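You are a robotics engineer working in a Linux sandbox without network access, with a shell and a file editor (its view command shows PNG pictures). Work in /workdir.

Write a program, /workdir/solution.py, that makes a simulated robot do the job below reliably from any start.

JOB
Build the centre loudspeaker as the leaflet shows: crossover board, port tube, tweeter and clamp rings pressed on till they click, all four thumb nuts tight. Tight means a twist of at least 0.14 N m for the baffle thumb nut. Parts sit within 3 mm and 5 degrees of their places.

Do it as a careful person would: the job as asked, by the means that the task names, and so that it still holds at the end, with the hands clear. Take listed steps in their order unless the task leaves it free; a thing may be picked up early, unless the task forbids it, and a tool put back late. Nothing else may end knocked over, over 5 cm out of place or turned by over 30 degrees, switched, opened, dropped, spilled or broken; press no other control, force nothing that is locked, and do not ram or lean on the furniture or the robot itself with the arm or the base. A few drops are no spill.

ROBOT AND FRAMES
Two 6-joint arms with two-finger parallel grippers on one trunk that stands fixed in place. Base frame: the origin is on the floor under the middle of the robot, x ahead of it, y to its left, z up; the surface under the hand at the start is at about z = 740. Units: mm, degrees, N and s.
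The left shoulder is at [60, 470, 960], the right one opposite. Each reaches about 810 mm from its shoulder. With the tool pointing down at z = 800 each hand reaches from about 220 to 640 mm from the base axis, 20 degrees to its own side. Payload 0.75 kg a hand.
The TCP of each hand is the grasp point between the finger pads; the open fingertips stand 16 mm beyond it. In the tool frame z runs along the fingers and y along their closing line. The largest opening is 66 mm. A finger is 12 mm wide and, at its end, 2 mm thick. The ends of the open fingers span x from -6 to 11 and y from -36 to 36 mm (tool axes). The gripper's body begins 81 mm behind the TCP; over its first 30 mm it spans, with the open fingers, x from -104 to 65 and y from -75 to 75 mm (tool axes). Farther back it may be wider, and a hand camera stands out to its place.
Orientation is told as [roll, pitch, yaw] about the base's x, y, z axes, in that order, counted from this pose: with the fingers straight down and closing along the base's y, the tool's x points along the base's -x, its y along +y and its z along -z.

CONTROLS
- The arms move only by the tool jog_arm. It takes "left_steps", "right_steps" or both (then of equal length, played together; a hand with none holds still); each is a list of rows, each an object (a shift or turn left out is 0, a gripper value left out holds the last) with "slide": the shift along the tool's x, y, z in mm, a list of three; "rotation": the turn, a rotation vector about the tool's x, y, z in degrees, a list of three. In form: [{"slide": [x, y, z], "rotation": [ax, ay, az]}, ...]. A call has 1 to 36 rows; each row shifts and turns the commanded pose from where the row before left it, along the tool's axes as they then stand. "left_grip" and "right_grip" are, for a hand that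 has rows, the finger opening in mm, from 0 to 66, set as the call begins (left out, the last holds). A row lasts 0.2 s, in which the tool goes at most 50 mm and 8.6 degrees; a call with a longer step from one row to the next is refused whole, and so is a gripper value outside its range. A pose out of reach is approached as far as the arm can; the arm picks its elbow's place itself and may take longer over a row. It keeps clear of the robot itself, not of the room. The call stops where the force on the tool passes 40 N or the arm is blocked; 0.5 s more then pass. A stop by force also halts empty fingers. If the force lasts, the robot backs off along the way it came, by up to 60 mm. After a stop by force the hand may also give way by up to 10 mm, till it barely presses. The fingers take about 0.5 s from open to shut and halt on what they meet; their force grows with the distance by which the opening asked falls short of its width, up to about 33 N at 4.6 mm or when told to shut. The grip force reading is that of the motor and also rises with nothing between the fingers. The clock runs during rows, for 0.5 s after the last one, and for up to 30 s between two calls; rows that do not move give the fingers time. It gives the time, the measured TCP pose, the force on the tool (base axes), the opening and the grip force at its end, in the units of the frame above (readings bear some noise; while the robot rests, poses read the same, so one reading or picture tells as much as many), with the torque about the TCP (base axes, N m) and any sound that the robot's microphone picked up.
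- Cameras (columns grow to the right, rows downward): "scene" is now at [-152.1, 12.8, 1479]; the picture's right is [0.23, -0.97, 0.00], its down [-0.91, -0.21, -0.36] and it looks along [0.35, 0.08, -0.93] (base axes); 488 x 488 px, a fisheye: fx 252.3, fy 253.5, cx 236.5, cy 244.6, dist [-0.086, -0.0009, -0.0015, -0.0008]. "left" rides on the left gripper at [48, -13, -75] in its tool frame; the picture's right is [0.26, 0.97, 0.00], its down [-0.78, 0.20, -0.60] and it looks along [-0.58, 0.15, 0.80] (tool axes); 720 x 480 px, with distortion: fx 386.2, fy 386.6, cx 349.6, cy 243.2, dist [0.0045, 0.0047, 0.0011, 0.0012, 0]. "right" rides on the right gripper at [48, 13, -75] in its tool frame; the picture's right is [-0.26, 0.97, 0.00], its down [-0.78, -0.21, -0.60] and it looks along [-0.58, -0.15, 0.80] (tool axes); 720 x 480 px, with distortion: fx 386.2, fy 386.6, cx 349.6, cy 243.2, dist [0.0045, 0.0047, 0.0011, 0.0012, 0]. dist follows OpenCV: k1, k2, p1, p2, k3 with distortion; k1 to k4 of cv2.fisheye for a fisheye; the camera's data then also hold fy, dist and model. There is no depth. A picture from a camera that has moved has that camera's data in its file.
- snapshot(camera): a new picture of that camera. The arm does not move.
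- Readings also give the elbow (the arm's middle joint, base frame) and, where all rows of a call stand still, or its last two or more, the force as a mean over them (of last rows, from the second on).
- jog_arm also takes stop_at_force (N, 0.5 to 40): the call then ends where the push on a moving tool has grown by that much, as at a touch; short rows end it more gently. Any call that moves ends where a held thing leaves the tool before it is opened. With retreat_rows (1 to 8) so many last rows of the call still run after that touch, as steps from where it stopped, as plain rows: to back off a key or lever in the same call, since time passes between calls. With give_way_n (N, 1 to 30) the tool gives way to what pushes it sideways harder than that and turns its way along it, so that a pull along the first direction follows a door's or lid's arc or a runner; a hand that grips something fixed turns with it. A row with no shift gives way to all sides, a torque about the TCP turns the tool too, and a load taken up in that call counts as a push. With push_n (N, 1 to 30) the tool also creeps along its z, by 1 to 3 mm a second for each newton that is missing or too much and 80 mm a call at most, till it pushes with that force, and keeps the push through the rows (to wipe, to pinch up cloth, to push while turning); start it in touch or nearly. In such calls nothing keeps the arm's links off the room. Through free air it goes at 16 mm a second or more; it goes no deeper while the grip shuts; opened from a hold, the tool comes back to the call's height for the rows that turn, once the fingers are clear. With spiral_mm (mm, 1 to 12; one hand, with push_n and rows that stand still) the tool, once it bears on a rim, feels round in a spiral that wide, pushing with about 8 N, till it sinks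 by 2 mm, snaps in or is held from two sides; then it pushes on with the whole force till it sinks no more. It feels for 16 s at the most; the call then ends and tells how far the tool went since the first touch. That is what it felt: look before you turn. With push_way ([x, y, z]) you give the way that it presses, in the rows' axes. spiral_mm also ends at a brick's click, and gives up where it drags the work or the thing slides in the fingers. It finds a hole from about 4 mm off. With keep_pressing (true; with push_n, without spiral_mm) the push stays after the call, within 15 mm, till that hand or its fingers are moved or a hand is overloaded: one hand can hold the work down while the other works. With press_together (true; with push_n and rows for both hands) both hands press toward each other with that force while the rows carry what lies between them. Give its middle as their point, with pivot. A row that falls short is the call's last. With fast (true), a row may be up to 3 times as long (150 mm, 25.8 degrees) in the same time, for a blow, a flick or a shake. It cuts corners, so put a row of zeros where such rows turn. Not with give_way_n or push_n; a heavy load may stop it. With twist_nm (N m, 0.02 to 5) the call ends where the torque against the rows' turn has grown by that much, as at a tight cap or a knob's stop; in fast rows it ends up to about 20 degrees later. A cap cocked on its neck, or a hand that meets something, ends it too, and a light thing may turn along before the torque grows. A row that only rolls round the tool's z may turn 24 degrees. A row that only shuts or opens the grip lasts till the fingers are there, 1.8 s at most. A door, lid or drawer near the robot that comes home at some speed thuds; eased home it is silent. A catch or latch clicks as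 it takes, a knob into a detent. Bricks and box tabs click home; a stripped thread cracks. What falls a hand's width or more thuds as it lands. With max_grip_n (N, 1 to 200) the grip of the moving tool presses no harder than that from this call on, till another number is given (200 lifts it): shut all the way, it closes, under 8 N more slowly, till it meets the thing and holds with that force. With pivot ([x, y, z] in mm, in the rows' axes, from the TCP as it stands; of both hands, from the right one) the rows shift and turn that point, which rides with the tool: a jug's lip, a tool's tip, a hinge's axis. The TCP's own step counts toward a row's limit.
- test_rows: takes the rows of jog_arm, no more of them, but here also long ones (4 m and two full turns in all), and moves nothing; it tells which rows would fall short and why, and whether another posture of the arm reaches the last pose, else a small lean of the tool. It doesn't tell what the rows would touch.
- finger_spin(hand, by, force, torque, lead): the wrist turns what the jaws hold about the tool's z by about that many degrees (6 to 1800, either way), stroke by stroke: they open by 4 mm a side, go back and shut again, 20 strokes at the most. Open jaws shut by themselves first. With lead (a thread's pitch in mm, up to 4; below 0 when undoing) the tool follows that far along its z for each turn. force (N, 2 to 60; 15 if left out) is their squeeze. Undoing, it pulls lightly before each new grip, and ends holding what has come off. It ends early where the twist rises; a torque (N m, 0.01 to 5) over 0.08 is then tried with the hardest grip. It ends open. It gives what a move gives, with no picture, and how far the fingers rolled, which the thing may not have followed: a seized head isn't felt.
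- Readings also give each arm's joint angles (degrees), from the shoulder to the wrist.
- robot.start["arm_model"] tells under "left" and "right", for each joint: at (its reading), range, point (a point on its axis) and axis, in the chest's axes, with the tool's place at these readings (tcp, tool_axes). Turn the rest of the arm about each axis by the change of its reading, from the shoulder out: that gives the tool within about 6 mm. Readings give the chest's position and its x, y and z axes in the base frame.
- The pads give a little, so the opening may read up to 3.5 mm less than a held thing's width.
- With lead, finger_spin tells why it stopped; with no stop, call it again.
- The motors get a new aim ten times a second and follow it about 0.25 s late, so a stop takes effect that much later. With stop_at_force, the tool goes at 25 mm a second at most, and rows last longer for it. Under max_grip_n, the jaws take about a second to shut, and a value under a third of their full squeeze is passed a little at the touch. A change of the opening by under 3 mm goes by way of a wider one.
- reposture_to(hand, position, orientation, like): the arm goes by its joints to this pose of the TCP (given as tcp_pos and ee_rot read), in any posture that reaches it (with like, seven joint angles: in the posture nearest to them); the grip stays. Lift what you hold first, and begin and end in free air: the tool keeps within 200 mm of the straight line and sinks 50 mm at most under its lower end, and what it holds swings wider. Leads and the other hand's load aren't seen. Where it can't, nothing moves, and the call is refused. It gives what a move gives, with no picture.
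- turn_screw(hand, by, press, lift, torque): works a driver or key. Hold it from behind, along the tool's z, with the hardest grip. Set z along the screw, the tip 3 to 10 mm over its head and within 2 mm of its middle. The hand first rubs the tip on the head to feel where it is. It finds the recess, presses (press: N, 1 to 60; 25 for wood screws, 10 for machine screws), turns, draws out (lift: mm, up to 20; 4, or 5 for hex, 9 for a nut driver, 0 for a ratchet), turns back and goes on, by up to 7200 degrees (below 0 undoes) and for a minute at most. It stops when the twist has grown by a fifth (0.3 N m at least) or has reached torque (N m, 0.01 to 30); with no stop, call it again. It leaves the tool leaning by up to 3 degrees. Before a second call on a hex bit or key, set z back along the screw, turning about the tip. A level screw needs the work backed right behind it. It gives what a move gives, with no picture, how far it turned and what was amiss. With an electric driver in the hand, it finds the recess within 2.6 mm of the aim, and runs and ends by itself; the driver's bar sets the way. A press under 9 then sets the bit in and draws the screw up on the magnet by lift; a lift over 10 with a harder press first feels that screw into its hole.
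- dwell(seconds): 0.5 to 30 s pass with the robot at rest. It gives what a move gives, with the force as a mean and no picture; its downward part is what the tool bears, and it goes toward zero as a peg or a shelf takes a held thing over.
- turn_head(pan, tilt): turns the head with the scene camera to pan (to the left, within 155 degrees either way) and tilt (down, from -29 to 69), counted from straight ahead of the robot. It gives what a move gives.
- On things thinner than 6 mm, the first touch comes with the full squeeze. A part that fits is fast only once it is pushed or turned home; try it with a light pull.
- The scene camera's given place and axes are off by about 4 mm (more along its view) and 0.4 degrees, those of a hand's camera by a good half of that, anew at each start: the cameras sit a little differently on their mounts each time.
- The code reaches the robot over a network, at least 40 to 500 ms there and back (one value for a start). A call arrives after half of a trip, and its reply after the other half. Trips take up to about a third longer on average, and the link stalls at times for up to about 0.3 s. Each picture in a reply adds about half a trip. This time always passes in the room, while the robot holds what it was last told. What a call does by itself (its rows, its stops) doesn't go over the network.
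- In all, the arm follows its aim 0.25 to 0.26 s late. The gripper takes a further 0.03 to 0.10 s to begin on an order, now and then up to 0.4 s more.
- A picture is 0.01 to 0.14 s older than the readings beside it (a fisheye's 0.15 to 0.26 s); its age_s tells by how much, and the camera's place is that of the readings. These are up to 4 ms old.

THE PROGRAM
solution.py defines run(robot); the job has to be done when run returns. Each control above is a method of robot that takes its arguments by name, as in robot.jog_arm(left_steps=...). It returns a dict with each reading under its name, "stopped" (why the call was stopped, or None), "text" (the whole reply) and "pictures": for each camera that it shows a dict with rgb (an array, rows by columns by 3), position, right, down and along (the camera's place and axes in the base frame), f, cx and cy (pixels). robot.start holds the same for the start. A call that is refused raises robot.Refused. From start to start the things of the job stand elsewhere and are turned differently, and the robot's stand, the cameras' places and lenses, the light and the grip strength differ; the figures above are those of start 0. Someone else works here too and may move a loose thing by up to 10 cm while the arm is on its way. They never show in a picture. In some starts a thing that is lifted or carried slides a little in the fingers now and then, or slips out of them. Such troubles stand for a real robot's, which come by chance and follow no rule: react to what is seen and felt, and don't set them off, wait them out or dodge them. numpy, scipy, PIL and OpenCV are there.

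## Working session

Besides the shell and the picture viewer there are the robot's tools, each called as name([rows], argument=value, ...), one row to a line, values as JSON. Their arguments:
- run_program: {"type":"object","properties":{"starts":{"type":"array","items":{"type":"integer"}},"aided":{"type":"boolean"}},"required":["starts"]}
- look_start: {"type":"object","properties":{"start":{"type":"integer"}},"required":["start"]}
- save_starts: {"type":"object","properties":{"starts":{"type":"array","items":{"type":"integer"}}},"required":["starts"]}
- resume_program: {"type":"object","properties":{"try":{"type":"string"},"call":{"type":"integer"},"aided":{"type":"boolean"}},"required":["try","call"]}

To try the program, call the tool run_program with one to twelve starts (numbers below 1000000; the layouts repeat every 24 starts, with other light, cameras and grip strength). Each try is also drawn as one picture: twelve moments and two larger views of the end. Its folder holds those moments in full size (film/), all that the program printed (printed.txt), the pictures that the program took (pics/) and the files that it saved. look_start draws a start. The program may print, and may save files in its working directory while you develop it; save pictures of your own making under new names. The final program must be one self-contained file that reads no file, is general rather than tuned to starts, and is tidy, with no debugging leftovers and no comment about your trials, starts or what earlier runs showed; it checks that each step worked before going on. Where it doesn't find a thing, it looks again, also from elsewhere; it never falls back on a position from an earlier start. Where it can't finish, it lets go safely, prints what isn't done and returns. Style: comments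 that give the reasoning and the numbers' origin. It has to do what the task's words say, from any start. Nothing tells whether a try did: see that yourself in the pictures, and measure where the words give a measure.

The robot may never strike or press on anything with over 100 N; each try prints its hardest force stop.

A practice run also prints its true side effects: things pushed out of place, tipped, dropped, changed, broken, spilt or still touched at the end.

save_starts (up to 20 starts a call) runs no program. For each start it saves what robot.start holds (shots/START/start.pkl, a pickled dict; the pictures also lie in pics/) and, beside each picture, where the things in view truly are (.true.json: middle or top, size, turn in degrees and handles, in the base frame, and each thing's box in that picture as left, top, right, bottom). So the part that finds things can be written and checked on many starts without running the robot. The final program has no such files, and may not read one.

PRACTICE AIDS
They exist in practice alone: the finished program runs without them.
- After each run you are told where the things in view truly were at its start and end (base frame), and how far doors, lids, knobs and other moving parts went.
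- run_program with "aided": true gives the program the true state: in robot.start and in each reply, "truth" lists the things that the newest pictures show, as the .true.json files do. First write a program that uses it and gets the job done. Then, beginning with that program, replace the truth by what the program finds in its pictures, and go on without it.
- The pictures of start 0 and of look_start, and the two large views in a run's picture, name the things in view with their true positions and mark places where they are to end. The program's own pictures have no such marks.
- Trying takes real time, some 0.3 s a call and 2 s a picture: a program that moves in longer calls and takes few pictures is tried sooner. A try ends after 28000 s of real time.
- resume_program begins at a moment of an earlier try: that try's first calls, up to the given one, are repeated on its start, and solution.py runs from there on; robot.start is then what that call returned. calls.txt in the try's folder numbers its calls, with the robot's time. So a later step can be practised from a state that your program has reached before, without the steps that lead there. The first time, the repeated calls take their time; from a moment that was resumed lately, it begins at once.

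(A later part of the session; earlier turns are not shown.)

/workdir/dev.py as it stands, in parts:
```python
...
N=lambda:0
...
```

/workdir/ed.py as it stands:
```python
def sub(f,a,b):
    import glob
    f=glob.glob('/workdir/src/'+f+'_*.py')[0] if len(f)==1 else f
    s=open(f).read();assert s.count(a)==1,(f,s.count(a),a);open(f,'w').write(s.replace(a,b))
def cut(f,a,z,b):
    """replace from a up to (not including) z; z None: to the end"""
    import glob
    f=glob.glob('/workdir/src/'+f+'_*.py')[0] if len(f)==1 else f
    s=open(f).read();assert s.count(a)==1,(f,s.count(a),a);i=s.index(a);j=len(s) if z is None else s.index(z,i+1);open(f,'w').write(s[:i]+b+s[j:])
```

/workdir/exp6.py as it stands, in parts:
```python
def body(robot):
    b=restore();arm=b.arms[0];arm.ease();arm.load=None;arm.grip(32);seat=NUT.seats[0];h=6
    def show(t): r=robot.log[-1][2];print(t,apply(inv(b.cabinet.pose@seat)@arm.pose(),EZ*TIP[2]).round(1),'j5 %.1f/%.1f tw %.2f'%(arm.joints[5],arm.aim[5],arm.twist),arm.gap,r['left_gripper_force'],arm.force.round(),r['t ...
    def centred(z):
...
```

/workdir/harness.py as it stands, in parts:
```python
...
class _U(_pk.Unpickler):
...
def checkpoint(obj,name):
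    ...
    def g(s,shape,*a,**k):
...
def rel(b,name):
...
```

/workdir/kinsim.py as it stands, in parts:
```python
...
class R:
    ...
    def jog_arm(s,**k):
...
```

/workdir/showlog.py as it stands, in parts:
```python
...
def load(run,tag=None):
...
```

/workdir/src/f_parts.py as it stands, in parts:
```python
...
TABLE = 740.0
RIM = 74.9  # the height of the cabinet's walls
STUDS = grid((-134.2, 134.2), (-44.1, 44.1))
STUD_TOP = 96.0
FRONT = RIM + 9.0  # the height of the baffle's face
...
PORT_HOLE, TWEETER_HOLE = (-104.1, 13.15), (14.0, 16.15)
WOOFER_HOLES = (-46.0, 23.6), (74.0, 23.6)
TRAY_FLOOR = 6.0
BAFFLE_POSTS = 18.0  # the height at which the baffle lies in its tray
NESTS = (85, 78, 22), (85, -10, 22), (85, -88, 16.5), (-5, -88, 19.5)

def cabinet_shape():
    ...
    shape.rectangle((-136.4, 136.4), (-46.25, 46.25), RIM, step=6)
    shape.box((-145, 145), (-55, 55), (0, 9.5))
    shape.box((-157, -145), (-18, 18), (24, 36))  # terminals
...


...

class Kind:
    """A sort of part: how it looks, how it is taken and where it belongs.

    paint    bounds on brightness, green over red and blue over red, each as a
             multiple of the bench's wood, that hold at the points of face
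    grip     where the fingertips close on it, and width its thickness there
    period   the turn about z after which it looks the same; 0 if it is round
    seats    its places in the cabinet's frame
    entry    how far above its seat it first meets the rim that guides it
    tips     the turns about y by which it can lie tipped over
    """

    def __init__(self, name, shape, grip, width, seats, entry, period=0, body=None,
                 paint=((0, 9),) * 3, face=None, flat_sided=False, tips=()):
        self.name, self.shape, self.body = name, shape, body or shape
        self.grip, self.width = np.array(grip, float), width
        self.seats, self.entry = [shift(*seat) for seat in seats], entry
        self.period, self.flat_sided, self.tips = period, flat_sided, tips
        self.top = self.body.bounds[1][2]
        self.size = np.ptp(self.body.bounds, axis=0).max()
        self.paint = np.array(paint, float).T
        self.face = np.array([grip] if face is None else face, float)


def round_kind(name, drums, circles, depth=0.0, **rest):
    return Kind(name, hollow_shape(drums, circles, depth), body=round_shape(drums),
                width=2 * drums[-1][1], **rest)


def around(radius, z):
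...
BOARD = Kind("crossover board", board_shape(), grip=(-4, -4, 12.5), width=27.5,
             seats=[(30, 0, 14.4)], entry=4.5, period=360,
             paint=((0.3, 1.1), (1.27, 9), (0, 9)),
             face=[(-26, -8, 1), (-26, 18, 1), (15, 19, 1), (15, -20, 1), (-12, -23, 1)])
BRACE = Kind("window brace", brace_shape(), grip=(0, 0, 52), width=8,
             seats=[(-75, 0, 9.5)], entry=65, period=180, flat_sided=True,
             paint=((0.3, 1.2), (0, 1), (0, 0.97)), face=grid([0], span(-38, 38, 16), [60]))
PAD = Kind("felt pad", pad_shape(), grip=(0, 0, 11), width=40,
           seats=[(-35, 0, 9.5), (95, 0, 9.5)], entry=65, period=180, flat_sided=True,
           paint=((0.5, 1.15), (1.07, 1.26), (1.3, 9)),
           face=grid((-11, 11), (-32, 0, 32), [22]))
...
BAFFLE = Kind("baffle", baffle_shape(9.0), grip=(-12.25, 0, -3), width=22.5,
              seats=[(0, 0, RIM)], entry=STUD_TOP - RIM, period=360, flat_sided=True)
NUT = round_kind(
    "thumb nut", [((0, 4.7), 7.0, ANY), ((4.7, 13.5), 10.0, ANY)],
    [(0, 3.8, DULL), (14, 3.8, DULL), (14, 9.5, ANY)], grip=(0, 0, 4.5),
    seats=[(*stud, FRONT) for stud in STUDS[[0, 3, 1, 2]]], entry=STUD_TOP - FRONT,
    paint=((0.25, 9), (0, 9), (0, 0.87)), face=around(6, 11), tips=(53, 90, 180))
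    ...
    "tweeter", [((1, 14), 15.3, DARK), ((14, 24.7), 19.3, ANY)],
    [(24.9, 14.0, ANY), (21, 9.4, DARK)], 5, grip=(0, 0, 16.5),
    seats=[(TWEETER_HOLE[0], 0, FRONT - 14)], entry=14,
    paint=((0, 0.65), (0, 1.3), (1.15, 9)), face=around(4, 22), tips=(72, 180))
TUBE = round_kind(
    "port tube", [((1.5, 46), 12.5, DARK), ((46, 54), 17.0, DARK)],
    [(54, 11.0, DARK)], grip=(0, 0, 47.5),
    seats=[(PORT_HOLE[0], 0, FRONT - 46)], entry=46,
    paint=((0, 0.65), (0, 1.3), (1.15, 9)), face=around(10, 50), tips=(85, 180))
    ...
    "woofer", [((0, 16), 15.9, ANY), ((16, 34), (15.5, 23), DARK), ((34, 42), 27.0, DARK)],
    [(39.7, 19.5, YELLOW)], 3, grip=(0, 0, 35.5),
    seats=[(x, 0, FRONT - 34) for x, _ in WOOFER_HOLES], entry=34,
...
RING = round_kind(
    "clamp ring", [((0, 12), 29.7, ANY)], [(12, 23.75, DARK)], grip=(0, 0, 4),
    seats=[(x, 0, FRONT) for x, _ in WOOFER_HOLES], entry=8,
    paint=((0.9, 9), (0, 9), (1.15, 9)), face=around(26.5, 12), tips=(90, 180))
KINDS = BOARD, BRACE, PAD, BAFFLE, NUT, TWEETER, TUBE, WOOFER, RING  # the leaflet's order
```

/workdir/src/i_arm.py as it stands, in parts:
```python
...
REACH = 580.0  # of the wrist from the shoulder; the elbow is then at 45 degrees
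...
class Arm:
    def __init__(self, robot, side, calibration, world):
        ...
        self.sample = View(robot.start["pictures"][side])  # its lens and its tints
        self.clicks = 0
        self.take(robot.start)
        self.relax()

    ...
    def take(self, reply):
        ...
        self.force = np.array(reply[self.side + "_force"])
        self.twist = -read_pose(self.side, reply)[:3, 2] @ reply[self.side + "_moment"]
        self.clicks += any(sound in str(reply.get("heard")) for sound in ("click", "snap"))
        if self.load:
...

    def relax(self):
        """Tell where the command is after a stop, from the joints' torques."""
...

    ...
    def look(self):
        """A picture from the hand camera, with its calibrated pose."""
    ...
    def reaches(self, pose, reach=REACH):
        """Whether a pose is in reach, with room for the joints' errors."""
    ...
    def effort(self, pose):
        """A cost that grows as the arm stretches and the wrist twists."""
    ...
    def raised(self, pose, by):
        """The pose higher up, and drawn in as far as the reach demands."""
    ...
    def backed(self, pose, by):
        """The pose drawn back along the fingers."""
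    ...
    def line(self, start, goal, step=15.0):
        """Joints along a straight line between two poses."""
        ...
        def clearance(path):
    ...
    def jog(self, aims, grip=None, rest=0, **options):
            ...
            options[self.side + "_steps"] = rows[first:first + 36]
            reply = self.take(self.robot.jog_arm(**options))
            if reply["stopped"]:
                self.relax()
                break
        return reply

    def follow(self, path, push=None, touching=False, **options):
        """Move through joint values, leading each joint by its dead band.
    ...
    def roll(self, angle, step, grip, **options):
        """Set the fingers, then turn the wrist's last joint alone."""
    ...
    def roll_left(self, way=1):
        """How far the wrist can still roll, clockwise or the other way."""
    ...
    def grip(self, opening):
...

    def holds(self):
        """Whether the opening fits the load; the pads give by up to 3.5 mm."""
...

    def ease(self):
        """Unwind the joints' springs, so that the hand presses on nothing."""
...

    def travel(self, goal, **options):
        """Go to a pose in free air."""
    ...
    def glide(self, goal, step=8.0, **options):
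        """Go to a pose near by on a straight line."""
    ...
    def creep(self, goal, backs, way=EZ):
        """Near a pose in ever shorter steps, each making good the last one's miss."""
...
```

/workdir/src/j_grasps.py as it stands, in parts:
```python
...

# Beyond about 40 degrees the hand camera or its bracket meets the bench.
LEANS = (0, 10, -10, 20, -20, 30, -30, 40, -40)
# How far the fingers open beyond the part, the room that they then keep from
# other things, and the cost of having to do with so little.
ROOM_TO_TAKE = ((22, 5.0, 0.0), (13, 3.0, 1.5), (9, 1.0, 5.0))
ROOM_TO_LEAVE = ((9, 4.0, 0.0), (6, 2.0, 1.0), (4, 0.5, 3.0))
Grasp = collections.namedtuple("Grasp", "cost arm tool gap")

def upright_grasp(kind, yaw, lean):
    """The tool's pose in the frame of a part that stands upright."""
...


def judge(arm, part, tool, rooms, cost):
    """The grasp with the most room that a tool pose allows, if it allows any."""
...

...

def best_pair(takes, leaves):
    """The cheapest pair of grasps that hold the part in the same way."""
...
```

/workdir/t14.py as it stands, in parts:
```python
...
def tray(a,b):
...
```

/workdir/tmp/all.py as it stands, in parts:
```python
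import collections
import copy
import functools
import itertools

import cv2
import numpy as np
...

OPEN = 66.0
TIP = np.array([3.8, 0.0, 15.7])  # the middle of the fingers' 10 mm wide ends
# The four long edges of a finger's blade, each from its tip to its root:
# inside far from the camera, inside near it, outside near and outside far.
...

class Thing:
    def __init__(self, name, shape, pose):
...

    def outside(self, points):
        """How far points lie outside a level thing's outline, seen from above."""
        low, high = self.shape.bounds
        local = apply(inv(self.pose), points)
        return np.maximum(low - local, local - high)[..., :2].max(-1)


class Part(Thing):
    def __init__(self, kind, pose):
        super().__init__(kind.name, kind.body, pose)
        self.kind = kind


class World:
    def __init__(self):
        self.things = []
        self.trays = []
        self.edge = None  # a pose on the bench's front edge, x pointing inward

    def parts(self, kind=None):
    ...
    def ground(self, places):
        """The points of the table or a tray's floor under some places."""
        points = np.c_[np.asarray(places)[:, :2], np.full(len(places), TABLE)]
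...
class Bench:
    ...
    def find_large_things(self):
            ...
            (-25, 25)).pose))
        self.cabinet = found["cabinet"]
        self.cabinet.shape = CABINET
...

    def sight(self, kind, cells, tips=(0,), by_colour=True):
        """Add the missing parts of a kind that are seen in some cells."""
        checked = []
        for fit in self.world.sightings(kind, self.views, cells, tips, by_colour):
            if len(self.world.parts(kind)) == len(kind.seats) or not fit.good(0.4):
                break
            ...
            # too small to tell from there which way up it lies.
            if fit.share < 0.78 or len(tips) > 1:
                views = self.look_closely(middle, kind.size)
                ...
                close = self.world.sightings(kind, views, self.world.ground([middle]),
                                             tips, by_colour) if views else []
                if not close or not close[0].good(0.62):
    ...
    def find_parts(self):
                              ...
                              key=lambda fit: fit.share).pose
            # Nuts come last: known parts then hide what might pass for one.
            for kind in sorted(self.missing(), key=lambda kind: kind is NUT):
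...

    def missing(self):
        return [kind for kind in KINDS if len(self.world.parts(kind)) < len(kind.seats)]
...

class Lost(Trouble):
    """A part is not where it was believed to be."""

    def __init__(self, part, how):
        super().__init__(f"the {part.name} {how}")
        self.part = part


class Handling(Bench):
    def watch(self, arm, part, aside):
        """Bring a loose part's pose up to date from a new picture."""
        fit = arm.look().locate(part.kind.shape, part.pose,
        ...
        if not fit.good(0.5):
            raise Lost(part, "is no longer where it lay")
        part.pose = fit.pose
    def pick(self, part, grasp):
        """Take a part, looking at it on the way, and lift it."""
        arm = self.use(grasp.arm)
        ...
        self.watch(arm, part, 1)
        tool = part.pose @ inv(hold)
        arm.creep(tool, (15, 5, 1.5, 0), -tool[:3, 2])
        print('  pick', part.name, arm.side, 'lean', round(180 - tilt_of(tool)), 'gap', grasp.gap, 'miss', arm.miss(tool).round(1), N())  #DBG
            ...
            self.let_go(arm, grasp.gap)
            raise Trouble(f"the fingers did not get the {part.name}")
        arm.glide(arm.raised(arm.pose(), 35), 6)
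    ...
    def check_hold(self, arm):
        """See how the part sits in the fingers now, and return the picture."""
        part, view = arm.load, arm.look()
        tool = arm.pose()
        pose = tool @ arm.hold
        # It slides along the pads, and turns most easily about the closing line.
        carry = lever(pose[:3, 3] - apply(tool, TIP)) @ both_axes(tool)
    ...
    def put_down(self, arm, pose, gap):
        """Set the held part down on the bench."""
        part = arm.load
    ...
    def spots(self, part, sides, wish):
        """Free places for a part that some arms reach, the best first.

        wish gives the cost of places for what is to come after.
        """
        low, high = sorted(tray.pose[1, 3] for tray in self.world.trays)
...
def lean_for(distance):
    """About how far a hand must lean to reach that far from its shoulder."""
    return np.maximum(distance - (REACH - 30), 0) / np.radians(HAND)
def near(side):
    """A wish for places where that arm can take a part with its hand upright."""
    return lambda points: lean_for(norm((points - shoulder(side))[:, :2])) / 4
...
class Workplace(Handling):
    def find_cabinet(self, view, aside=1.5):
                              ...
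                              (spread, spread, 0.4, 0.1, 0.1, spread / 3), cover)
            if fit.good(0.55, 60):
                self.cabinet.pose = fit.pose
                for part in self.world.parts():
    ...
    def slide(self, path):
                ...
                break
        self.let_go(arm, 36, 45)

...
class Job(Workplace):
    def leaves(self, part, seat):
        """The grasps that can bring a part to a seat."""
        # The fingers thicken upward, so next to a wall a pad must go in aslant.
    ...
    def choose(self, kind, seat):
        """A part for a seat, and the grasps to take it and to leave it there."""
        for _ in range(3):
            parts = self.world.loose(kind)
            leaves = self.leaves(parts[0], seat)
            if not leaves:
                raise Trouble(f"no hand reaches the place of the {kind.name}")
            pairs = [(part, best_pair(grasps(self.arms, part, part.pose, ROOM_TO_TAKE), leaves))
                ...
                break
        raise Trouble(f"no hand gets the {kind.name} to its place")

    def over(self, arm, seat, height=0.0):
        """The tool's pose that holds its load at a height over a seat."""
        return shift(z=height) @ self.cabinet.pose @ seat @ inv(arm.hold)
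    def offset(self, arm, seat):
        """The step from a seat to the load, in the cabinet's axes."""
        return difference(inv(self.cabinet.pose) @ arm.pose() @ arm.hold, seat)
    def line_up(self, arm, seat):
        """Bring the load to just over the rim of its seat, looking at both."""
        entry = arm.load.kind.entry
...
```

```bash
cd /workdir && rm -f .gitignore; mkdir -p bak && cp -r src bak/src4 && python3 - <<'E'
from ed import *
# ---- parts
cut('f','class Kind:','def round_kind','''class Kind:
    """A sort of part: how it looks, how it is taken and where it belongs.

    paint    bounds on brightness, green over red and blue over red, each as a
             multiple of the bench's wood, that hold at the points of face
    grip     where the fingertips close on it, and width its thickness there
    seats    its places in the cabinet's frame
    entry    how far above its seat it first meets the rim that guides it
    crown    the radius at which its top is pressed, if it is a part that clicks
    period   the turn about z after which it looks the same; 0 if it is round
    tips     the turns about y by which it can lie tipped over
    """

    def __init__(self, name, shape, grip, width, seats, entry, crown=None, period=0,
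                 body=None, paint=((0, 9),) * 3, face=None, flat_sided=False, tips=()):
        self.name, self.shape, self.body = name, shape, body or shape
        self.grip, self.width = np.array(grip, float), width
        self.seats, self.entry, self.crown = [shift(*seat) for seat in seats], entry, crown
        self.period, self.flat_sided, self.tips = period, flat_sided, tips
        self.top = self.body.bounds[1][2]
        self.size = np.ptp(self.body.bounds, axis=0).max()
        self.paint = np.array(paint, float).T
        self.face = np.array([grip] if face is None else face, float)


''')
sub('f','entry=4.5, period=360','entry=4.5, crown=9, period=360')
sub('f','''grip=(0, 0, 16.5),
    seats=[(TWEETER_HOLE[0], 0, FRONT - 14)], entry=14,''','''grip=(0, 0, 13),
    seats=[(TWEETER_HOLE[0], 0, FRONT - 16)], entry=16, crown=16.5,''')
sub('f','''grip=(0, 0, 47.5),
    seats=[(PORT_HOLE[0], 0, FRONT - 46)], entry=46,''','''grip=(0, 0, 42),
    seats=[(PORT_HOLE[0], 0, FRONT - 46)], entry=46, crown=14,''')
sub('f','grip=(0, 0, 35.5)','grip=(0, 0, 32)')
sub('f','''grip=(0, 0, 4),
    seats=[(x, 0, FRONT) for x, _ in WOOFER_HOLES], entry=8,''','''grip=(0, 0, 3),
    seats=[(x, 0, FRONT) for x, _ in WOOFER_HOLES], entry=8, crown=26.7,''')
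sub('f','grip=(0, 0, 4.5)','grip=(0, 0, 3.5)')
# ---- world
sub('h','''class Thing:''','''class Lost(Trouble):
    """A part is not where it was believed to be."""

    def __init__(self, part, how):
        super().__init__(f"the {part.name} {how}")
        self.part = part


class Thing:''')
sub('h','''        self.kind = kind

''','''        self.kind = kind

    @property
    def upright(self):
        return tilt_of(self.pose) < 25

''')
sub('h','''        self.trays = []
''','''        self.trays = []
        self.cabinet = None
''')
sub('h','''        """The points of the table or a tray's floor under some places."""''','''        """The points on which parts would rest at some places."""''')
sub('h','''TRAY_FLOOR
        return points''','''TRAY_FLOOR
        points[self.cabinet.outside(points) < -4, 2] += FRONT if self.fitted(BAFFLE) else FLOOR
        return points''')
sub('f','''STUDS = grid''','''FLOOR = 9.5  # and that of its floor
STUDS = grid''')
sub('f','(-55, 55), (0, 9.5))','(-55, 55), (0, FLOOR))')
sub('f','(-75, 0, 9.5)','(-75, 0, FLOOR)')
sub('f','[(-35, 0, 9.5), (95, 0, 9.5)]','[(-35, 0, FLOOR), (95, 0, FLOOR)]')
sub('k','self.cabinet = found["cabinet"]','self.cabinet = self.world.cabinet = found["cabinet"]')
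# ---- arm
sub('i','''        self.clicks = 0
''','''        self.clicked = False  # whether the last sound of a catch was it taking
''')
cut('i','        self.clicks +=','    def relax','''        for sound in re.findall("click|snap|pop", str(reply.get("heard"))):
            self.clicked = sound != "pop"
        if self.load:
            self.load.pose = self.pose() @ self.hold
            if self.gap < EMPTY:
                part, self.load = self.load, None
                raise Lost(part, "slipped out of the fingers")
        return reply

''')
sub('a','import itertools\n','import itertools\nimport re\n')
sub('e','OPEN = 66.0\n','OPEN = 66.0\nEMPTY = 3.0  # the 8 mm brace is the thinnest part, and the pads give by 3.5 mm\n')
sub('i','''        self.twist = -read''','''        if reply.get("stopped"):
            self.relax()
        self.twist = -read''')
sub('i','''            if reply["stopped"]:
                self.relax()
                break''','''            if reply["stopped"]:
                break''')
sub('i','''        reply = self.take(self.robot.jog_arm(**options))
        self.aim[5] -= SIDES[self.side] * angle
        if reply["stopped"]:
            self.relax()
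        return reply
''','''        self.aim = self.aim - np.eye(6)[5] * SIDES[self.side] * angle
        return self.take(self.robot.jog_arm(**options))
''')
# ---- grasps
cut('j','# Beyond about 40','# How far the','''# Beyond about 50 degrees the hand camera or its bracket meets the bench.
LEANS = (0, 10, -10, 20, -20, 30, -30, 38, -38, 44, -44, 50, -50)
''')
cut('j','def upright_grasp','def judge','''def leaning(lean, along=0.0):
    """The tool's pose that has its fingertips at the origin, or along beside it."""
    # A leaning finger reaches deepest with one corner, so that is what counts.
    return ry(lean) @ DOWN @ shift(*-TIP - EX * (np.clip(-lean / 8, -3.3, 3.3) + along))


def upright_grasp(kind, yaw, lean):
    """The tool's pose in the frame of a part that stands upright."""
    # Long parts are taken off centre, to bring their near end into view.
    return shift(*kind.grip) @ rz(yaw) @ leaning(lean, -9 * (kind in (BRACE, PAD)))


''')
sub('j','''def best_pair''','''def tipped_grasps(arms, part, pose):
    """The grasps that close along the axis about which a part has tipped over."""
    middle = apply(pose, EZ * np.mean(part.shape.cones[-1][1]))  # of its widest drum
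    middle[2] = max(middle[2], arm_ground(arms, middle) + 7)
    found = []
    for arm, yaw, lean in itertools.product(arms, (-90, 90), LEANS):
        tool = (flat_pose(*middle, heading(pose[:, 1]) + yaw) @ ry(lean) @ DOWN
                @ shift(*3 * EZ - TIP))
        if arm.reaches(shift(z=15) @ tool):
            found.append(judge(arm, part, tool, ROOM_TO_TAKE,
                               arm.effort(tool) + (lean / 20) ** 2))
    return [grasp for grasp in found if grasp]


def best_pair'''.replace('arm_ground(arms, middle)','arms[0].world.ground([middle])[0, 2]'))
# ---- bench
cut('k','    def sight(','            if len(self.world.parts(kind))','''    def sight(self, kind, cells, tips=(0,), by_colour=True):
        """Add the missing parts of a kind that are seen in some cells."""
        checked = []
        for fit in self.world.sightings(kind, self.views, cells, tips, by_colour):
''')
sub('k','if fit.share < 0.78 or len(tips) > 1:','if fit.share < 0.78 or any(tips) or kind is NUT:')
sub('k','''                                             tips, by_colour) if views else []''','''                                             (0, *kind.tips * (any(tips) or kind is NUT)),
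                                             by_colour) if views else []
                print('  close', kind.name, middle.round(), '%.2f' % fit.share, [(round(c.share, 2), round(tilt_of(c.pose))) for c in close[:3]], N())  #DBG''')
cut('k','            # Nuts come last','    def missing','''            self.sight_missing(cells, by_colour=attempt < 2)
            if not self.missing():
                return

    def sight_missing(self, cells, by_colour=True):
        for tipped in (False, True):
            # Nuts come last: known parts then hide what might pass for one.
            for kind in sorted(self.missing(), key=lambda kind: kind is NUT):
                if kind.tips or not tipped:
                    self.sight(kind, cells, kind.tips if tipped else (0,), by_colour)

    def find_again(self, part):
        """Forget where a part was, and look for it ever farther round there."""
        self.world.things.remove(part)
        count = len(self.world.parts(part.kind))
        self.views = []
        for radius in (130, 260):
            cells = self.world.cells(part.middle, radius)
            self.views += self.survey(cells + 10 * EZ, cells[::len(cells) // 15 + 1],
                                      280, 2.0, 7)
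            self.sight_missing(cells)
            if len(self.world.parts(part.kind)) > count:
                return

''')
E
cat > src/l_handling.py <<'E'
# ----------------------------------------------------------------------------
# Picking parts up and putting them down on the bench.
# ----------------------------------------------------------------------------


class Handling(Bench):
    def watch(self, arm, part, aside):
        """Bring a loose part's pose up to date from a new picture."""
        view = arm.look()
        for spread in (aside, 3 * aside):
            fit = view.locate(part.kind.shape, part.pose,
                              leeway(part.kind, part.pose, spread, 0.4), self.world.cover(part))
            print('  watch %.2f' % fit.share, fit.count, difference(fit.pose, part.pose).round(1)[[0, 1, 2, 5]], N())  #DBG
            if fit.good(0.5):
                part.pose = fit.pose
                return
        raise Lost(part, "is no longer where it lay")

    def pick(self, part, grasp):
        """Take a part, looking at it on the way, and lift it."""
        arm = self.use(grasp.arm)
        hold = inv(grasp.tool) @ part.pose
        inside = self.cabinet.outside(part.middle) < 0
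        arm.travel(arm.backed(grasp.tool, 60 + 20 * inside), grip=OPEN)
        self.watch(arm, part, 3)
        arm.grip(grasp.gap)
        arm.glide(arm.backed(part.pose @ inv(hold), 26))
        self.watch(arm, part, 1)
        tool = part.pose @ inv(hold)
        arm.creep(tool, (15, 5, 1.5, 0), -tool[:3, 2])
        print('  pick', part.name, arm.side, 'lean', round(180 - tilt_of(tool)), 'gap', grasp.gap, 'miss', arm.miss(tool).round(1)[:3], N())  #DBG
        arm.grip(0)
        self.views = []
        if not -5.5 < arm.gap - part.kind.width < 3.5:  # the pads give by up to 3.5 mm
            self.let_go(arm, grasp.gap)
            raise Trouble(f"the fingers did not get the {part.name}")
        # The fingers centre the part between them; the rest of the miss stays.
        slip = apply(inv(arm.pose()), apply(tool, TIP)) - TIP
        arm.load, arm.hold = part, shift(slip[0], 0, slip[2]) @ hold
        arm.glide(arm.raised(arm.pose(), 35 + 45 * inside), 6)
        self.check_hold(arm, fresh=True)

    def check_hold(self, arm, fresh=False):
        """See how the part sits in the fingers now, and return the picture.

        Edges behind it can mislead, so unless a fresh measure is asked for,
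        the old one stands while it fits about as well.
        """
        part, view = arm.load, arm.look()
        tool = arm.pose()
        pose = tool @ arm.hold
        best = old = view.fit(part.kind.shape, pose, np.full(6, 0.03), reaches=(2, 2))
        # It slides along the pads, and turns most easily about the closing line.
        carry = lever(pose[:3, 3] - apply(tool, TIP)) @ both_axes(tool)
        for scale in (1, 3, 7):
            spread = covariance((1.2 * scale ** 0.7, 0.5, 1.2 * scale ** 0.7,
                                 0.8 * scale ** 0.5, 2.0 * scale, scale ** 0.5))
            fit = view.locate(part.kind.shape, pose, carry @ spread @ carry.T)
            if fit.good(best.share + (-0.05 if fresh and best is old else 0.15), 20):
                best = fit
            if best.good(0.6, 20):
                break
        print('  hold %.2f %.2f' % (old.share, best.share), best.count, 'gap', arm.gap, difference(inv(tool) @ best.pose, arm.hold).round(1) if best is not old else '', N())  #DBG
        if not best.good(0.35, 15):
            raise Trouble(f"the {part.name} sits askew in the fingers")
        if best is not old:
            part.pose, arm.hold = best.pose, inv(tool) @ best.pose
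        return view

    def let_go(self, arm, gap, back=30):
        """Open the fingers and draw them back."""
        arm.load = None
        arm.grip(gap)
        arm.glide(arm.backed(arm.pose(), back), 6)

    def put_down(self, arm, pose, gap):
        """Set the held part down on the bench."""
        part = arm.load
        arm.travel(shift(z=25) @ pose @ inv(arm.hold))
        with contextlib.suppress(Trouble):
            self.check_hold(arm)
        tool = pose @ inv(arm.hold)
        arm.creep(tool, (8, 3))
        arm.glide(shift(z=-2) @ tool, 2, push=0)
        self.let_go(arm, gap)
        part.pose = pose

    def spots(self, part, stance, sides, wish):
        """Free places for a part that some arms reach, the best first.

        wish gives the cost of places for what is to come after.
        """
        low, high = sorted(tray.pose[1, 3] for tray in self.world.trays)
        places = grid(span(240, 660, 10), span(low - 100, high + 100, 10),
                      range(0, 180, 15) if part.kind.period else [0])
        points = self.world.ground(places)
        hull = cv2.convexHull(np.float32(apply(stance, part.shape.samples[:, :3])[:, :2]))[:, 0]
        hull = (hull[::len(hull) // 12 + 1] if part.kind.period
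                else np.array(around(norm(hull).max(), 0, 30))[:, :2])
        outline = placed(places, np.vstack([hull, (hull + np.roll(hull, 1, 0)) / 2, hull / 3]))
        room = self.world.inboard(outline) - 15
        for thing in self.world.things:
            if thing in self.world.trays:
                inside = np.sign(thing.outside(points))[:, None]
                room = np.minimum(room, inside * thing.outside(outline) + 6)
                for centre, _, radii in thing.shape.cones:
                    room = np.minimum(room, 8 - radii[0] + norm(
                        apply(inv(thing.pose), outline)[..., :2] - centre))
            elif thing is not part:
                room = np.minimum(room, thing.outside(outline) - thing.shape.bounds[1][2] / 8)
        room = room.min(1)
        apart = distances(points)[[side in sides for side in SIDES]].min(0)
        cost = (lean_for(apart) / 8 + wish(points) - np.minimum(room, 30) / 12
                + norm(points - part.middle) / 200)
        tried = []
        for n in np.argsort(cost)[room[np.argsort(cost)] > 12]:
            if all(norm(places[n] - other) > 28 for other in tried):
                tried.append(places[n])
                yield flat_pose(*points[n], places[n, 2])
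            if len(tried) == 40:
                return

    def landings(self, part, takes, wish, stance=np.eye(4)):
        """Ways to put a part down in a stance: the take, its pose and the opening."""
        sides = {take.arm.side for take in takes}
        for spot in self.spots(part, stance, sides, wish) if takes else ():
            options = []
            for take, turn in itertools.product(
                    takes, range(0, 360, 180 if part.kind.period else 20)):
                pose = spot @ rz(turn) @ stance
                tool = pose @ inv(part.pose) @ take.tool
                lean = 180 - tilt_of(tool)
                if lean < max(LEANS) + 3 and take.arm.reaches(shift(z=15) @ tool):
                    options.append((take.cost + take.arm.effort(tool) + (lean / 20) ** 2,
                                    take, pose, tool))
            for _, take, pose, tool in sorted(options, key=lambda option: option[0]):
                leave = judge(take.arm, part, tool, ROOM_TO_LEAVE[:2], 0)
                if leave:
                    yield take, pose, leave.gap
                    if tilt_of(stance) < 25:
                        break

    def carry(self, part, ways):
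        """Move a part in the first of some ways; False if there is none."""
        for take, pose, gap in ways:
            print('carry', part.name, part.middle.round(), round(tilt_of(part.pose)), '->', pose[:3, 3].round(), round(tilt_of(pose)), N())  #DBG
            self.pick(part, take)
            self.put_down(take.arm, pose, gap)
            return True
        return False

    def takes(self, part):
        if part.upright:
            return list(grasps(self.arms, part, part.pose, ROOM_TO_TAKE).values())
        return tipped_grasps(self.arms, part, part.pose) if part.kind.tips else []

    def move_aside(self, part, wish, useful=lambda pose: True):
        """Carry a part to a better place; False if there is no way.

        One that has tipped over is stood up on the way, or else turned so
        that the next move can do it.
        """
        takes, tip = self.takes(part), tilt_of(part.pose)
        if part.upright:
            return self.carry(part, (way for way in self.landings(part, takes, wish)
                                     if useful(way[1])))
        # Let go within 12 degrees of a stance, a part falls into it by itself.
        for stance, short in itertools.product((0, *part.kind.tips), (0, 12)):
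            if stance + short > tip + 5:
                break
            ways = self.landings(part, takes, wish, lying(part.kind, stance + short))
            if self.carry(part, (way for way in ways
                                 if not stance or self.can_turn_on(part, way[1]))):
                part.pose = (part.pose @ inv(lying(part.kind, stance + short))
                             @ lying(part.kind, stance))
                return True
        return False

    def can_turn_on(self, part, pose):
        """Whether a tipped part could be taken from well toward its top."""
        return any(tilt_of(inv(pose) @ grasp.tool @ DOWN) < tilt_of(pose) - 36
                   for grasp in tipped_grasps(self.arms, part, pose))

    def rake(self, part):
        """Pull a part that no hand can close on toward the robot, from behind."""
        foot = self.world.ground([part.middle])[0]
        outline = apply(part.pose, part.shape.samples[:, :3])
        gap, options = min(part.kind.size / 2, 30), []
        for arm, turn, lean, yaw, far in itertools.product(
                self.arms, span(-80, 80, 20), span(0, 42, 7), (0, 180), (90, 60, 35)):
            out = heading(foot - shoulder(arm.side))
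            way = rz(out + turn)[:3, 0]
            behind = ((outline - foot) @ (way + EZ * np.tan(np.radians(lean)))).max() + 12
            tool = (flat_pose(*foot + behind * way + 5 * EZ, out + turn + yaw)
                    @ leaning(lean if yaw else -lean))
            if arm.reaches(shift(z=15) @ tool):
                options.append((lean / 2 - far * np.cos(np.radians(turn)), arm, tool, -far * way))
        for _, arm, tool, pull in sorted(options, key=lambda option: option[0]):
            hand = arm.points(tool, gap, 3.0)
            swept = np.vstack([np.vstack([hand, outline + 2 * EZ]) + share * pull
                               for share in np.linspace(0.15, 1, 7)])
            if (self.world.clearance(hand) > 0 and self.world.clearance(swept, (part,)) > 0
                    and self.world.inboard(outline + pull).min() > 20):
                print('rake', part.name, part.middle.round(), pull.round(), round(180 - tilt_of(tool)), N())  #DBG
                seen = inv(part.pose) @ tool
                self.use(arm).travel(arm.backed(tool, 75), grip=OPEN)
                self.watch(arm, part, 3)
                tool = part.pose @ seen
                arm.glide(shift(z=part.kind.top + 10) @ tool, grip=gap)
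                arm.creep(tool, (8, 2, 0))
                arm.creep(tool, np.linspace(0.2, 1, 5), pull)
                arm.glide(shift(*-unit(pull) * 8) @ arm.pose())
                arm.glide(arm.raised(arm.pose(), part.kind.top + 20))
                part.pose = shift(*pull - 8 * unit(pull)) @ part.pose
                self.find_again(part)
                return True
        return False

    def unblock(self, part):
        """Move away a neighbour that keeps the hands from a part."""
        others = [other for other in self.world.loose() if other is not part]
        everything = self.world.things
        self.world.things = [thing for thing in everything if thing not in others]
        takes = self.takes(part)
        self.world.things = everything
        for take in sorted(takes, key=lambda take: take.cost)[:3]:
            hand = take.arm.points(take.tool, take.gap, 3.0)
            for other in others:
                if other.distance(hand) <= 0 and self.move_aside(other, away_from(hand[::20])):
                    return True
        return False

    def free_hands(self):
        """Put down whatever a hand still holds."""
        for arm in self.arms:
            part = arm.load
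            if part:
                held = [Grasp(0, arm, arm.pose(), OPEN)]
                for _, pose, gap in itertools.chain(*(
                        self.landings(part, held, near(arm.side), lying(part.kind, tip))
                        for tip in (0, *part.kind.tips))):
                    self.put_down(arm, pose, gap)
                    break
                else:
                    self.put_down(arm, part.origin, part.kind.width + 6)


def lean_for(distance):
    """About how far a hand must lean to reach that far from its shoulder."""
    return np.maximum(distance - (REACH - 30), 0) / np.radians(HAND)


def near(side):
    """A wish for places where that arm can take a part with its hand upright."""
    return lambda points: lean_for(norm((points - shoulder(side))[:, :2])) / 4


def away_from(avoided):
    """A wish for places at least 80 mm from some points."""
    return lambda points: np.maximum(
        80 - norm((points[:, None] - avoided)[..., :2]).min(1), 0)


E
cat > src/n_job.py <<'E'
# ----------------------------------------------------------------------------
# Fitting the parts.
# ----------------------------------------------------------------------------

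# Where to try for a hole, in turn. The parts have about 1 mm of play.
PROBES = [(0, 0, 0)] * 2 + around(1.2, 0, 90) + around(2.2, 0)
THREAD = 6.0  # how far above its seat a nut meets the thread, whose pitch is 1 mm


class Fitting(Workplace):
    def leaves(self, part, seat):
        """The grasps that can bring a part to a seat."""
        # The fingers thicken upward, so next to a wall a pad must go in aslant.
        # Its low edge then comes down 3.5 mm short of the rib on that side.
        slants = (10, -10, 13, -13, 16, -16, 19, -19) if part.kind is PAD else (0,)
        found = {}
        for slant in slants:
            pose = self.cabinet.pose @ seat @ motion(
                np.r_[-2 * np.sign(slant), 0, abs(slant) / 3, 0, slant, 0], 3.3 * EZ)
            found = grasps(self.arms, part, pose, ROOM_TO_LEAVE, LEANS[:7])
            if found:
                break
        return found

    def choose(self, kind, seat):
        """A part for a seat, and the grasps to take it and to leave it there.

        Parts that no one hand can both take and leave are first moved.
        """
        for _ in range(8):
            parts = self.world.loose(kind)
            if not parts:
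                self.find_parts()
                parts = self.world.loose(kind)
            if not parts:
                raise Stuck(f"a {kind.name} is nowhere to be seen")
            parts = [part for part in parts if self.cabinet.outside(part.middle) < 0] or parts
            leaves = self.leaves(parts[0], seat)
            if not leaves:
                raise Stuck(f"no hand reaches the place of the {kind.name}")

            def pair(part, pose):
                return best_pair(grasps(self.arms, part, pose, ROOM_TO_TAKE, LEANS[:7]), leaves)

            pairs = [(part, pair(part, part.pose)) for part in parts if part.upright]
            pairs = [(part, *both) for part, both in pairs if both]
            if pairs:
                return min(pairs, key=lambda found: found[1].cost + found[2].cost)
            wish = near(min(leaves.values(), key=lambda grasp: grasp.cost).arm.side)
            parts.sort(key=lambda part: tilt_of(part.pose) + wish(part.middle[None])[0])
            remedies = (lambda part: self.move_aside(part, wish, functools.partial(pair, part)),
                        lambda part: self.move_aside(part, wish), self.unblock, self.rake)
            if not any(remedy(part) for remedy in remedies for part in parts):
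                break
        raise Stuck(f"no hand gets the {kind.name} to its place")

    def over(self, arm, seat, height=0.0):
        """The tool's pose that holds its load at a height over a seat."""
        return shift(z=height) @ self.cabinet.pose @ seat @ inv(arm.hold)

    def offset(self, arm, seat):
        """The step from a seat to the load, in the cabinet's axes."""
        return difference(inv(self.cabinet.pose) @ arm.pose() @ arm.hold, seat)

    def stage(self, arm, seat):
        """Bring the load over the cabinet, and measure how it is held."""
        part = arm.load
        height = max(part.kind.entry + 22, STUD_TOP + 15 - seat[2, 3])
        # A little toward the camera, the dark hole is not behind the part's end.
        arm.travel(arm.raised(self.over(arm, seat, height) @ shift(15 * (part.kind is TUBE)), 0))
        self.find_cabinet(self.check_hold(arm, fresh=True))
        tool = self.over(arm, seat, 7)
        if (not arm.reaches(tool, REACH + 10)
                or self.world.clearance(arm.points(tool, arm.gap), (part,)) < -2):
            raise Trouble(f"the {part.name} has turned too far in the fingers")

    def line_up(self, arm, seat):
        """Bring the load to just over the rim of its seat, looking at both."""
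        entry = arm.load.kind.entry
        arm.glide(self.over(arm, seat, entry + 9), 5)
        self.find_cabinet(self.check_hold(arm))
        for height in (6, 4, 3, 2.5, 2.5):
            arm.glide(self.over(arm, seat, entry + height))
            if height < 5 and norm(self.offset(arm, seat)[:2]) < 0.7:
                break
        print('  over', height, self.offset(arm, seat).round(1))  #DBG

    def lower(self, arm, seat, height):
        """Let the load down toward a height over its seat; how much higher it stays."""
        arm.glide(self.over(arm, seat, height), 3, push=0, rest=1)
        print('  lower', round(height, 1), self.offset(arm, seat).round(1), arm.force.round(), N())  #DBG
        return self.offset(arm, seat)[2] - height

    def descend(self, arm, seat):
        """Let the load down through the rim; False if it catches on the way."""
        kind = arm.load.kind
        if kind is BOARD:
            return self.lower(arm, seat, -2) < 4.7 and self.press(arm, 12)
        if kind is NUT:
            return self.lower(arm, seat, THREAD - 2) < 4.5
        rest = 0.0
        if self.world.fitted(BAFFLE):
            # The fingertips stay over the baffle; the part goes the rest alone.
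            tips = arm.points(self.over(arm, seat), arm.gap)[:, 2].min()
            rest = max(TABLE + FRONT + 3.5 - tips, 0)
        heights = list(span(kind.entry - 7, rest + 7, 18)) * (kind.entry > rest + 14)
        if any(self.lower(arm, seat, height) > 3.5 for height in heights):
            return False
        if self.lower(arm, seat, rest - 1.5) > 4.5:
            return False
        if kind is PAD:
            self.lower(arm, shift(3.5 * np.sign(seat[0, 2])) @ seat, -1)
        return True

    def press(self, arm, most):
        """Press straight down, ever harder, until it has clicked."""
        if not arm.clicked:
            for force in span(4, most, 4):
                reply = arm.follow([arm.joints], push=force, rest=2)
                print('  press', force, apply(inv(self.cabinet.pose) @ arm.pose(), TIP).round(1), arm.force.round(), arm.gap)  #DBG
                if arm.clicked or reply["stopped"]:
                    break
            arm.follow([arm.joints], push=0)
        return arm.clicked

    def press_home(self, arm, part):
        """Press on the top of a part that lies in its seat until it clicks."""
        for turn in (0, 25, -50):
            tool = rz(turn * np.sign(arm.roll_left(-1) - arm.roll_left())) @ arm.pose()
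            lowest = min(BLADE[:2, 0], key=lambda corner: tool[2, :3] @ corner)
            touch = TIP + (lowest - TIP) * min((180 - tilt_of(tool)) / 10, 1)
            tool = shift(*apply(part.pose, EZ * part.kind.top) - apply(tool, touch)) @ tool
            arm.glide(shift(z=20) @ tool, grip=2 * part.kind.crown - 2)
            arm.creep(tool, (9, 5, 3))
            arm.glide(shift(z=-3) @ tool, 2, push=0, rest=1)
            self.press(arm, 18)
            arm.glide(arm.backed(arm.pose(), 35), 6)
            if arm.clicked:
                return
        raise Trouble(f"the {part.name} does not click")

    def inspect(self, arm, part, seat):
        """See that a part that was let go lies in its seat."""
        kind = part.kind
        arm.grip(OPEN)
        view = arm.look()
        part.pose = self.cabinet.pose @ seat
        if kind is BAFFLE:
            # It hides the cabinet, but the studs must stand out of its holes.
            return self.inspect_baffle(arm)
        self.find_cabinet(view)
        for scale in (1, 3):
            fit = view.locate(kind.shape, self.cabinet.pose @ seat,
                              scale * np.array(leeway(kind, seat, 1.0, 1.5, 1.0)),
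                              self.world.cover(part))
            if fit.good(0.6, 15):
                break
        miss = difference(inv(self.cabinet.pose) @ fit.pose, seat)
        print('  seen %.2f' % fit.share, fit.count, miss.round(1), N())  #DBG
        if not fit.good(0.35, 12):
            raise Lost(part, "is not to be seen in its place")
        # The task allows 3 mm and 5 degrees; the rest is for this measure's error.
        if norm(miss[:3]) > 2.6 or norm(miss[3:]) > 3.5:
            part.pose = fit.pose
            raise Trouble(f"the {part.name} did not go all the way in")
        part.pose = shift(*(fit.pose - self.cabinet.pose @ seat)[:3, 3]) @ self.cabinet.pose @ seat

    def inspect_baffle(self, arm):
        pass

    def insert(self, kind, seat):
        """Take a part of a kind and put it into a seat; returns the part."""
        part, take, leave = self.choose(kind, seat)
        arm = self.use(take.arm)
        aim = inv(self.cabinet.pose) @ leave.tool @ inv(take.tool) @ part.pose
        if kind is BAFFLE:
            # Once it is in the hand, it hides the cabinet from that hand.
            arm.travel(arm.raised(leave.tool, 60), grip=OPEN)
            self.find_cabinet(arm.look())
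        self.pick(part, take)
        arm.clicked = False
        for n, aside in enumerate(PROBES):
            if n % 4 == 0:
                self.stage(arm, aim)
            self.line_up(arm, shift(*aside) @ aim)
            if self.descend(arm, shift(*aside) @ aim):
                break
            arm.glide(shift(z=kind.entry + 4 - self.offset(arm, aim)[2]) @ arm.pose(), 4)
        else:
            raise Trouble(f"the {kind.name} does not go in")
        self.let_go(arm, leave.gap, max(45, STUD_TOP + 5 - seat[2, 3] - kind.grip[2]))
        seat = seat @ rz(heading(aim[:, 1]) - 90)
        self.inspect(arm, part, shift(z=THREAD * (kind is NUT)) @ seat)
        if kind.crown and not arm.clicked:
            self.press_home(arm, part)
            self.inspect(arm, part, seat)
        part.seat = seat
        return part


# ----------------------------------------------------------------------------
# Running the nuts down and tightening them.
# ----------------------------------------------------------------------------

# The 0.14 N m asked for, 0.05 of the wrist's friction and 0.04 of noise.
TIGHT = 0.23


class Job(Fitting):
    def at_nut(self, arm, nut, height, along=0.0):
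        """The upright tool, rolled as it is, with its tips at a height round a nut.

        The nut is on the wrist's axis, or that far along the pads from it.
        """
        return (flat_pose(*apply(self.cabinet.pose @ nut.seat, EZ * height),
                          heading((arm.pose() @ DOWN)[:, 0]))
                @ DOWN @ shift(-along, 0, -TIP[2]))

    def find_nut(self, arm, nut, height):
        """Correct the cabinet's place by a nut on it; returns the nut's height."""
        view = arm.look()
        aside = 0.3 if self.find_cabinet(view) else 1.5
        seat = self.cabinet.pose @ nut.seat
        fit = view.locate(NUT.shape, shift(z=height) @ seat, leeway(NUT, seat, aside, 0.5))
        miss = difference(fit.pose, seat)
        print('  nut %.2f' % fit.share, fit.count, round(height, 1), miss[:3].round(1), N())  #DBG
        if not fit.good(0.45, 15):
            return height
        self.cabinet.pose = shift(*miss[:2]) @ self.cabinet.pose
        return miss[2]

    def spin(self, arm, nut, height):
        """Give a nut nearly a full turn; True if the fingers felt it stop."""
        arm.roll(-arm.roll_left(-1), 23, NUT.width + 12)
        self.find_nut(arm, nut, height)
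        for tips in (4.5, 3.5, 3.5):
            tool = self.at_nut(arm, nut, tips + height / 2)
            arm.glide(tool)
            if norm(arm.miss(tool)[:2]) < 0.7 and abs(arm.miss(tool)[2]) < 2:
                break
        # A squeeze of about 4 N turns a free nut, and lets it sink in the fingers.
        return bool(arm.roll(arm.roll_left(), 15, NUT.width - 1.7, twist_nm=0.07)["stopped"])

    def tighten(self, arm, nut):
        """Twist a nut with the full grip; False if it still turns freely."""
        arm.roll(min(arm.roll_left() - 220, 0), 23, NUT.width + 12)
        self.find_nut(arm, nut, 0)
        # Squeezed hard at the pads' edge, on the wrist's axis, it would pop out.
        arm.creep(self.at_nut(arm, nut, 3, TIP[0] - 0.8), (1.5, 0.5, 0))
        arm.grip(0)
        start, twists = arm.pose(), []
        for angle in range(7, 150, 7):
            if arm.gap < NUT.width - 3:
                break
            arm.glide(start @ motion(np.r_[0, 0, 0, EZ * angle], TIP - 0.8 * EX), 25,
                      touching=True)
            twists.append(arm.twist)
            # The twist comes and goes as the pads ride over the knurl.
            if sum(np.array(twists) > TIGHT) == 2 or (angle > 40 and max(twists) < 0.13):
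                break
        print('  twists', np.round(twists, 2), arm.gap, N())  #DBG
        arm.grip(NUT.width + 12)
        return sum(np.array(twists) > TIGHT) == 2

    def screw_down(self, nut):
        """Run a nut down its stud and make it tight."""
        place = apply(self.cabinet.pose @ nut.seat, EZ * 40)
        arm = self.use(self.arms[distances(place).argmin()])
        arm.travel(flat_pose(*place, heading(place - shoulder(arm.side)))
                   @ DOWN @ shift(z=-TIP[2]), grip=OPEN)
        self.find_nut(arm, nut, THREAD)
        arm.glide(self.at_nut(arm, nut, 24))
        for stroke in range(16):
            # A stroke is nine tenths of a turn.
            stopped = self.spin(arm, nut, max(THREAD - 0.9 * stroke, 0))
            if (stroke >= 6 or stopped and stroke >= 4) and self.tighten(arm, nut):
                arm.glide(arm.backed(arm.pose(), 40), 6)
                arm.grip(OPEN)
                if self.find_nut(arm, nut, 0) < 2:
                    return
        raise Trouble("a thumb nut does not get tight")


E
cat > src/o_steps.py <<'E'
# ----------------------------------------------------------------------------
# The whole job.
# ----------------------------------------------------------------------------


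def persist(job, step, *arguments, tries=6):
    """Carry out a step, putting right what goes wrong and trying again."""
    trouble = None
    for _ in range(tries):
        try:
            if isinstance(trouble, Lost):
                job.find_again(trouble.part)
            job.free_hands()
            return step(*arguments)
        except Trouble as error:
            trouble = error
            print(f"Trying again: {trouble}.")
            print('  at', N())  #DBG
    raise Stuck(trouble)


def build(job):
    """The leaflet's steps, in its order."""
    for kind in KINDS:
        for seat in kind.seats[len(job.world.fitted(kind)):]:
            print('STEP', kind.name, N())  #DBG
            part = persist(job, job.insert, kind, seat)
            if kind is NUT:
                persist(job, job.screw_down, part, tries=2)
            rel(job, kind.name.split()[-1] if kind is not BAFFLE else 'front');checkpoint(job, kind.name.split()[-1] + str(len(job.world.fitted(kind))))  #DBG


E
python3 - <<'E'
from ed import *
sub('a','import copy\n','import contextlib\nimport copy\n')
sub('h','''class Lost(''','''class Stuck(Exception):
    """The job cannot go on."""


class Lost(''')
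sub('h','''        self.kind = kind
''','''        self.kind = kind
        self.origin = pose  # where it was last taken from
''')
sub('l','''        tool = part.pose @ inv(hold)
''','''        tool, part.origin = part.pose @ inv(hold), part.pose
''')
cut('i','    def holds(self)','    def ease','')
sub('m','''        self.let_go(arm, 36, 45)''','''        arm.ease()
        self.let_go(arm, 36, 45)''')
cut('h','    def outside(self','class Part','''    def outside(self, points):
        """How far points lie outside the box round the thing, seen from above."""
        frame = levelled(self.pose)
        corners = apply(inv(frame) @ self.pose, grid(*zip(*self.shape.bounds)))
        local = apply(inv(frame), points)
        return np.maximum(corners.min(0) - local, local - corners.max(0))[..., :2].max(-1)


''')
sub('m','''            if fit.good(0.55, 60):
''','''            print('  cab %.2f' % fit.share, fit.count, difference(fit.pose, self.cabinet.pose)[[0, 1, 2, 5]].round(1))  #DBG
            if fit.good(0.55, 60):
''')
E
cat > t38.py <<'E'
"""dry planning on all layouts"""
import sys,dev,builtins,time
from dev import *
from t25 import make
G=Job.__init__.__globals__;G['N']=lambda:0
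class Dry(Job):
    def pick(s,part,g): s.ev.append('%s%d'%(g.arm.side[0],round(180-tilt_of(g.tool))))
    def carry(s,part,ways):
        for take,pose,gap in ways:
            s.ev.append('[%s %s%d%s]'%(part.name.split()[-1],take.arm.side[0],round(180-tilt_of(take.tool)),'' if part.upright else ' %d>%d'%(tilt_of(part.pose),round(tilt_of(pose)))));part.pose=pose;return True
        return False
    def slide(s,path): a,t,n=s.wall_grasp(path);s.cabinet.pose=pose_of(path[n-1]);s.ev.append('slide')
    def measure_cabinet(s): pass
    def watch(s,*a): pass
    def find_again(s,p): s.ev.append('RAKE')
    def use(s,a): return a
def go(st):
    b=make(st,Dry);b.ev=[];b.world.cabinet=b.cabinet;t0=time.time()
    for a in b.arms: a.travel=a.glide=a.creep=lambda *x,**k:None
    try: b.draw_near()
    except Trouble as e: b.ev.append('!!'+str(e))
    b.ev.append('s%.0f'%b.strain(place_of(b.cabinet.pose)[None])[0])
    for K in KINDS:
        for seat in K.seats[:len(b.world.parts(K))]:
            try: part,take,leave=b.choose(K,seat)
            except Stuck as e: b.ev.append('!!!%s %s'%(e,[p.middle.round()[:2].tolist() for p in b.world.loose(K)]));continue
            aim=inv(b.cabinet.pose)@leave.tool@inv(take.tool)@part.pose
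            b.ev.append(K.name.split()[-1][:3]+('/%d'%round(tilt_of(aim)) if K is PAD else '')+':%s%d'%(take.arm.side[0],round(180-tilt_of(take.tool))));part.seat=seat;part.pose=b.cabinet.pose@seat
    return '%d %s %.0fs'%(st,' '.join(b.ev),time.time()-t0)
if __name__=='__main__':
    G['print']=lambda *a,**k:None
    from multiprocessing import Pool
    for l in Pool(2).imap(go,[int(a) for a in sys.argv[1:]] or range(24)): builtins.print(l,flush=True)
E
head -12 dev.py | cut -c1-250; grep -n "def tpose" -A8 dev.py | cut -c1-250; OMP_NUM_THREADS=1 timeout 560 python3 t38.py
```

```text
import glob,pickle,sys,time,json
_src=''.join(open(f).read() for f in sorted(glob.glob('/workdir/src/[a-y]_*.py')))
N=lambda:0
open('/workdir/tmp/all.py','w').write(_src)
exec(compile(_src,'/workdir/tmp/all.py','exec'))
np.set_printoptions(suppress=True,linewidth=200,precision=2)
from montage import montage
def loadlog(run,tag=None):
    L=pickle.load(open(f'/workdir/runs/{run}/log.pkl','rb'))
    return [(i,r) for i,r in enumerate(L) if 'tag' in r and (tag is None or r['tag'] in tag.split(','))]
def darkmask(v):
    d=(v.smooth.max(2)<75).astype(np.uint8)
64:def tpose(t): return flat_pose(*t['centre'][:2],t['foot_top_z'][0],t['yaw'])
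65-def crop(v,p,r,items=(),size=300):
66-    c=v.project(np.array(p,float));h=r*386/apply(inv(v.camera),p)[2];k=size/2/h
67-    A=np.array([[k,0,size/2-k*c[0]],[0,k,size/2-k*c[1]]]);img=cv2.warpAffine(v.rgb[:,:,::-1],A,(size,size),flags=cv2.INTER_CUBIC)
68-    for n,(shape,pose) in enumerate(items):
69-        px=v.project(apply(pose,v.visible(shape,pose)[:,:3]))
70-        for q in px[v.sees(px)]*k+A[:,2]: cv2.circle(img,tuple((q*16).astype(int).tolist()),14,[(255,255,0),(255,0,255),(0,255,0),(0,0,255)][n%4],-1,cv2.LINE_AA,4)
71-    return img
72-def closeups(name,tilt=None):Traceback (most recent call last):
  File "/workdir/t38.py", line 2, in <module>
    import sys,dev,builtins,time
  File "/workdir/dev.py", line 5, in <module>
    exec(compile(_src,'/workdir/tmp/all.py','exec'))
    ~~~~^^^^^^^^^^^^^^^^^^^^^^^^^^^^^^^^^^^^^^^^^^^^
  File "/workdir/tmp/all.py", line 2311, in <module>
    PROBES = [(0, 0, 0)] * 2 + around(1.2, 0, 90) + around(2.2, 0)
                               ~~~~~~^^^^^^^^^^^^
TypeError: around() takes 2 positional arguments but 3 were given
```

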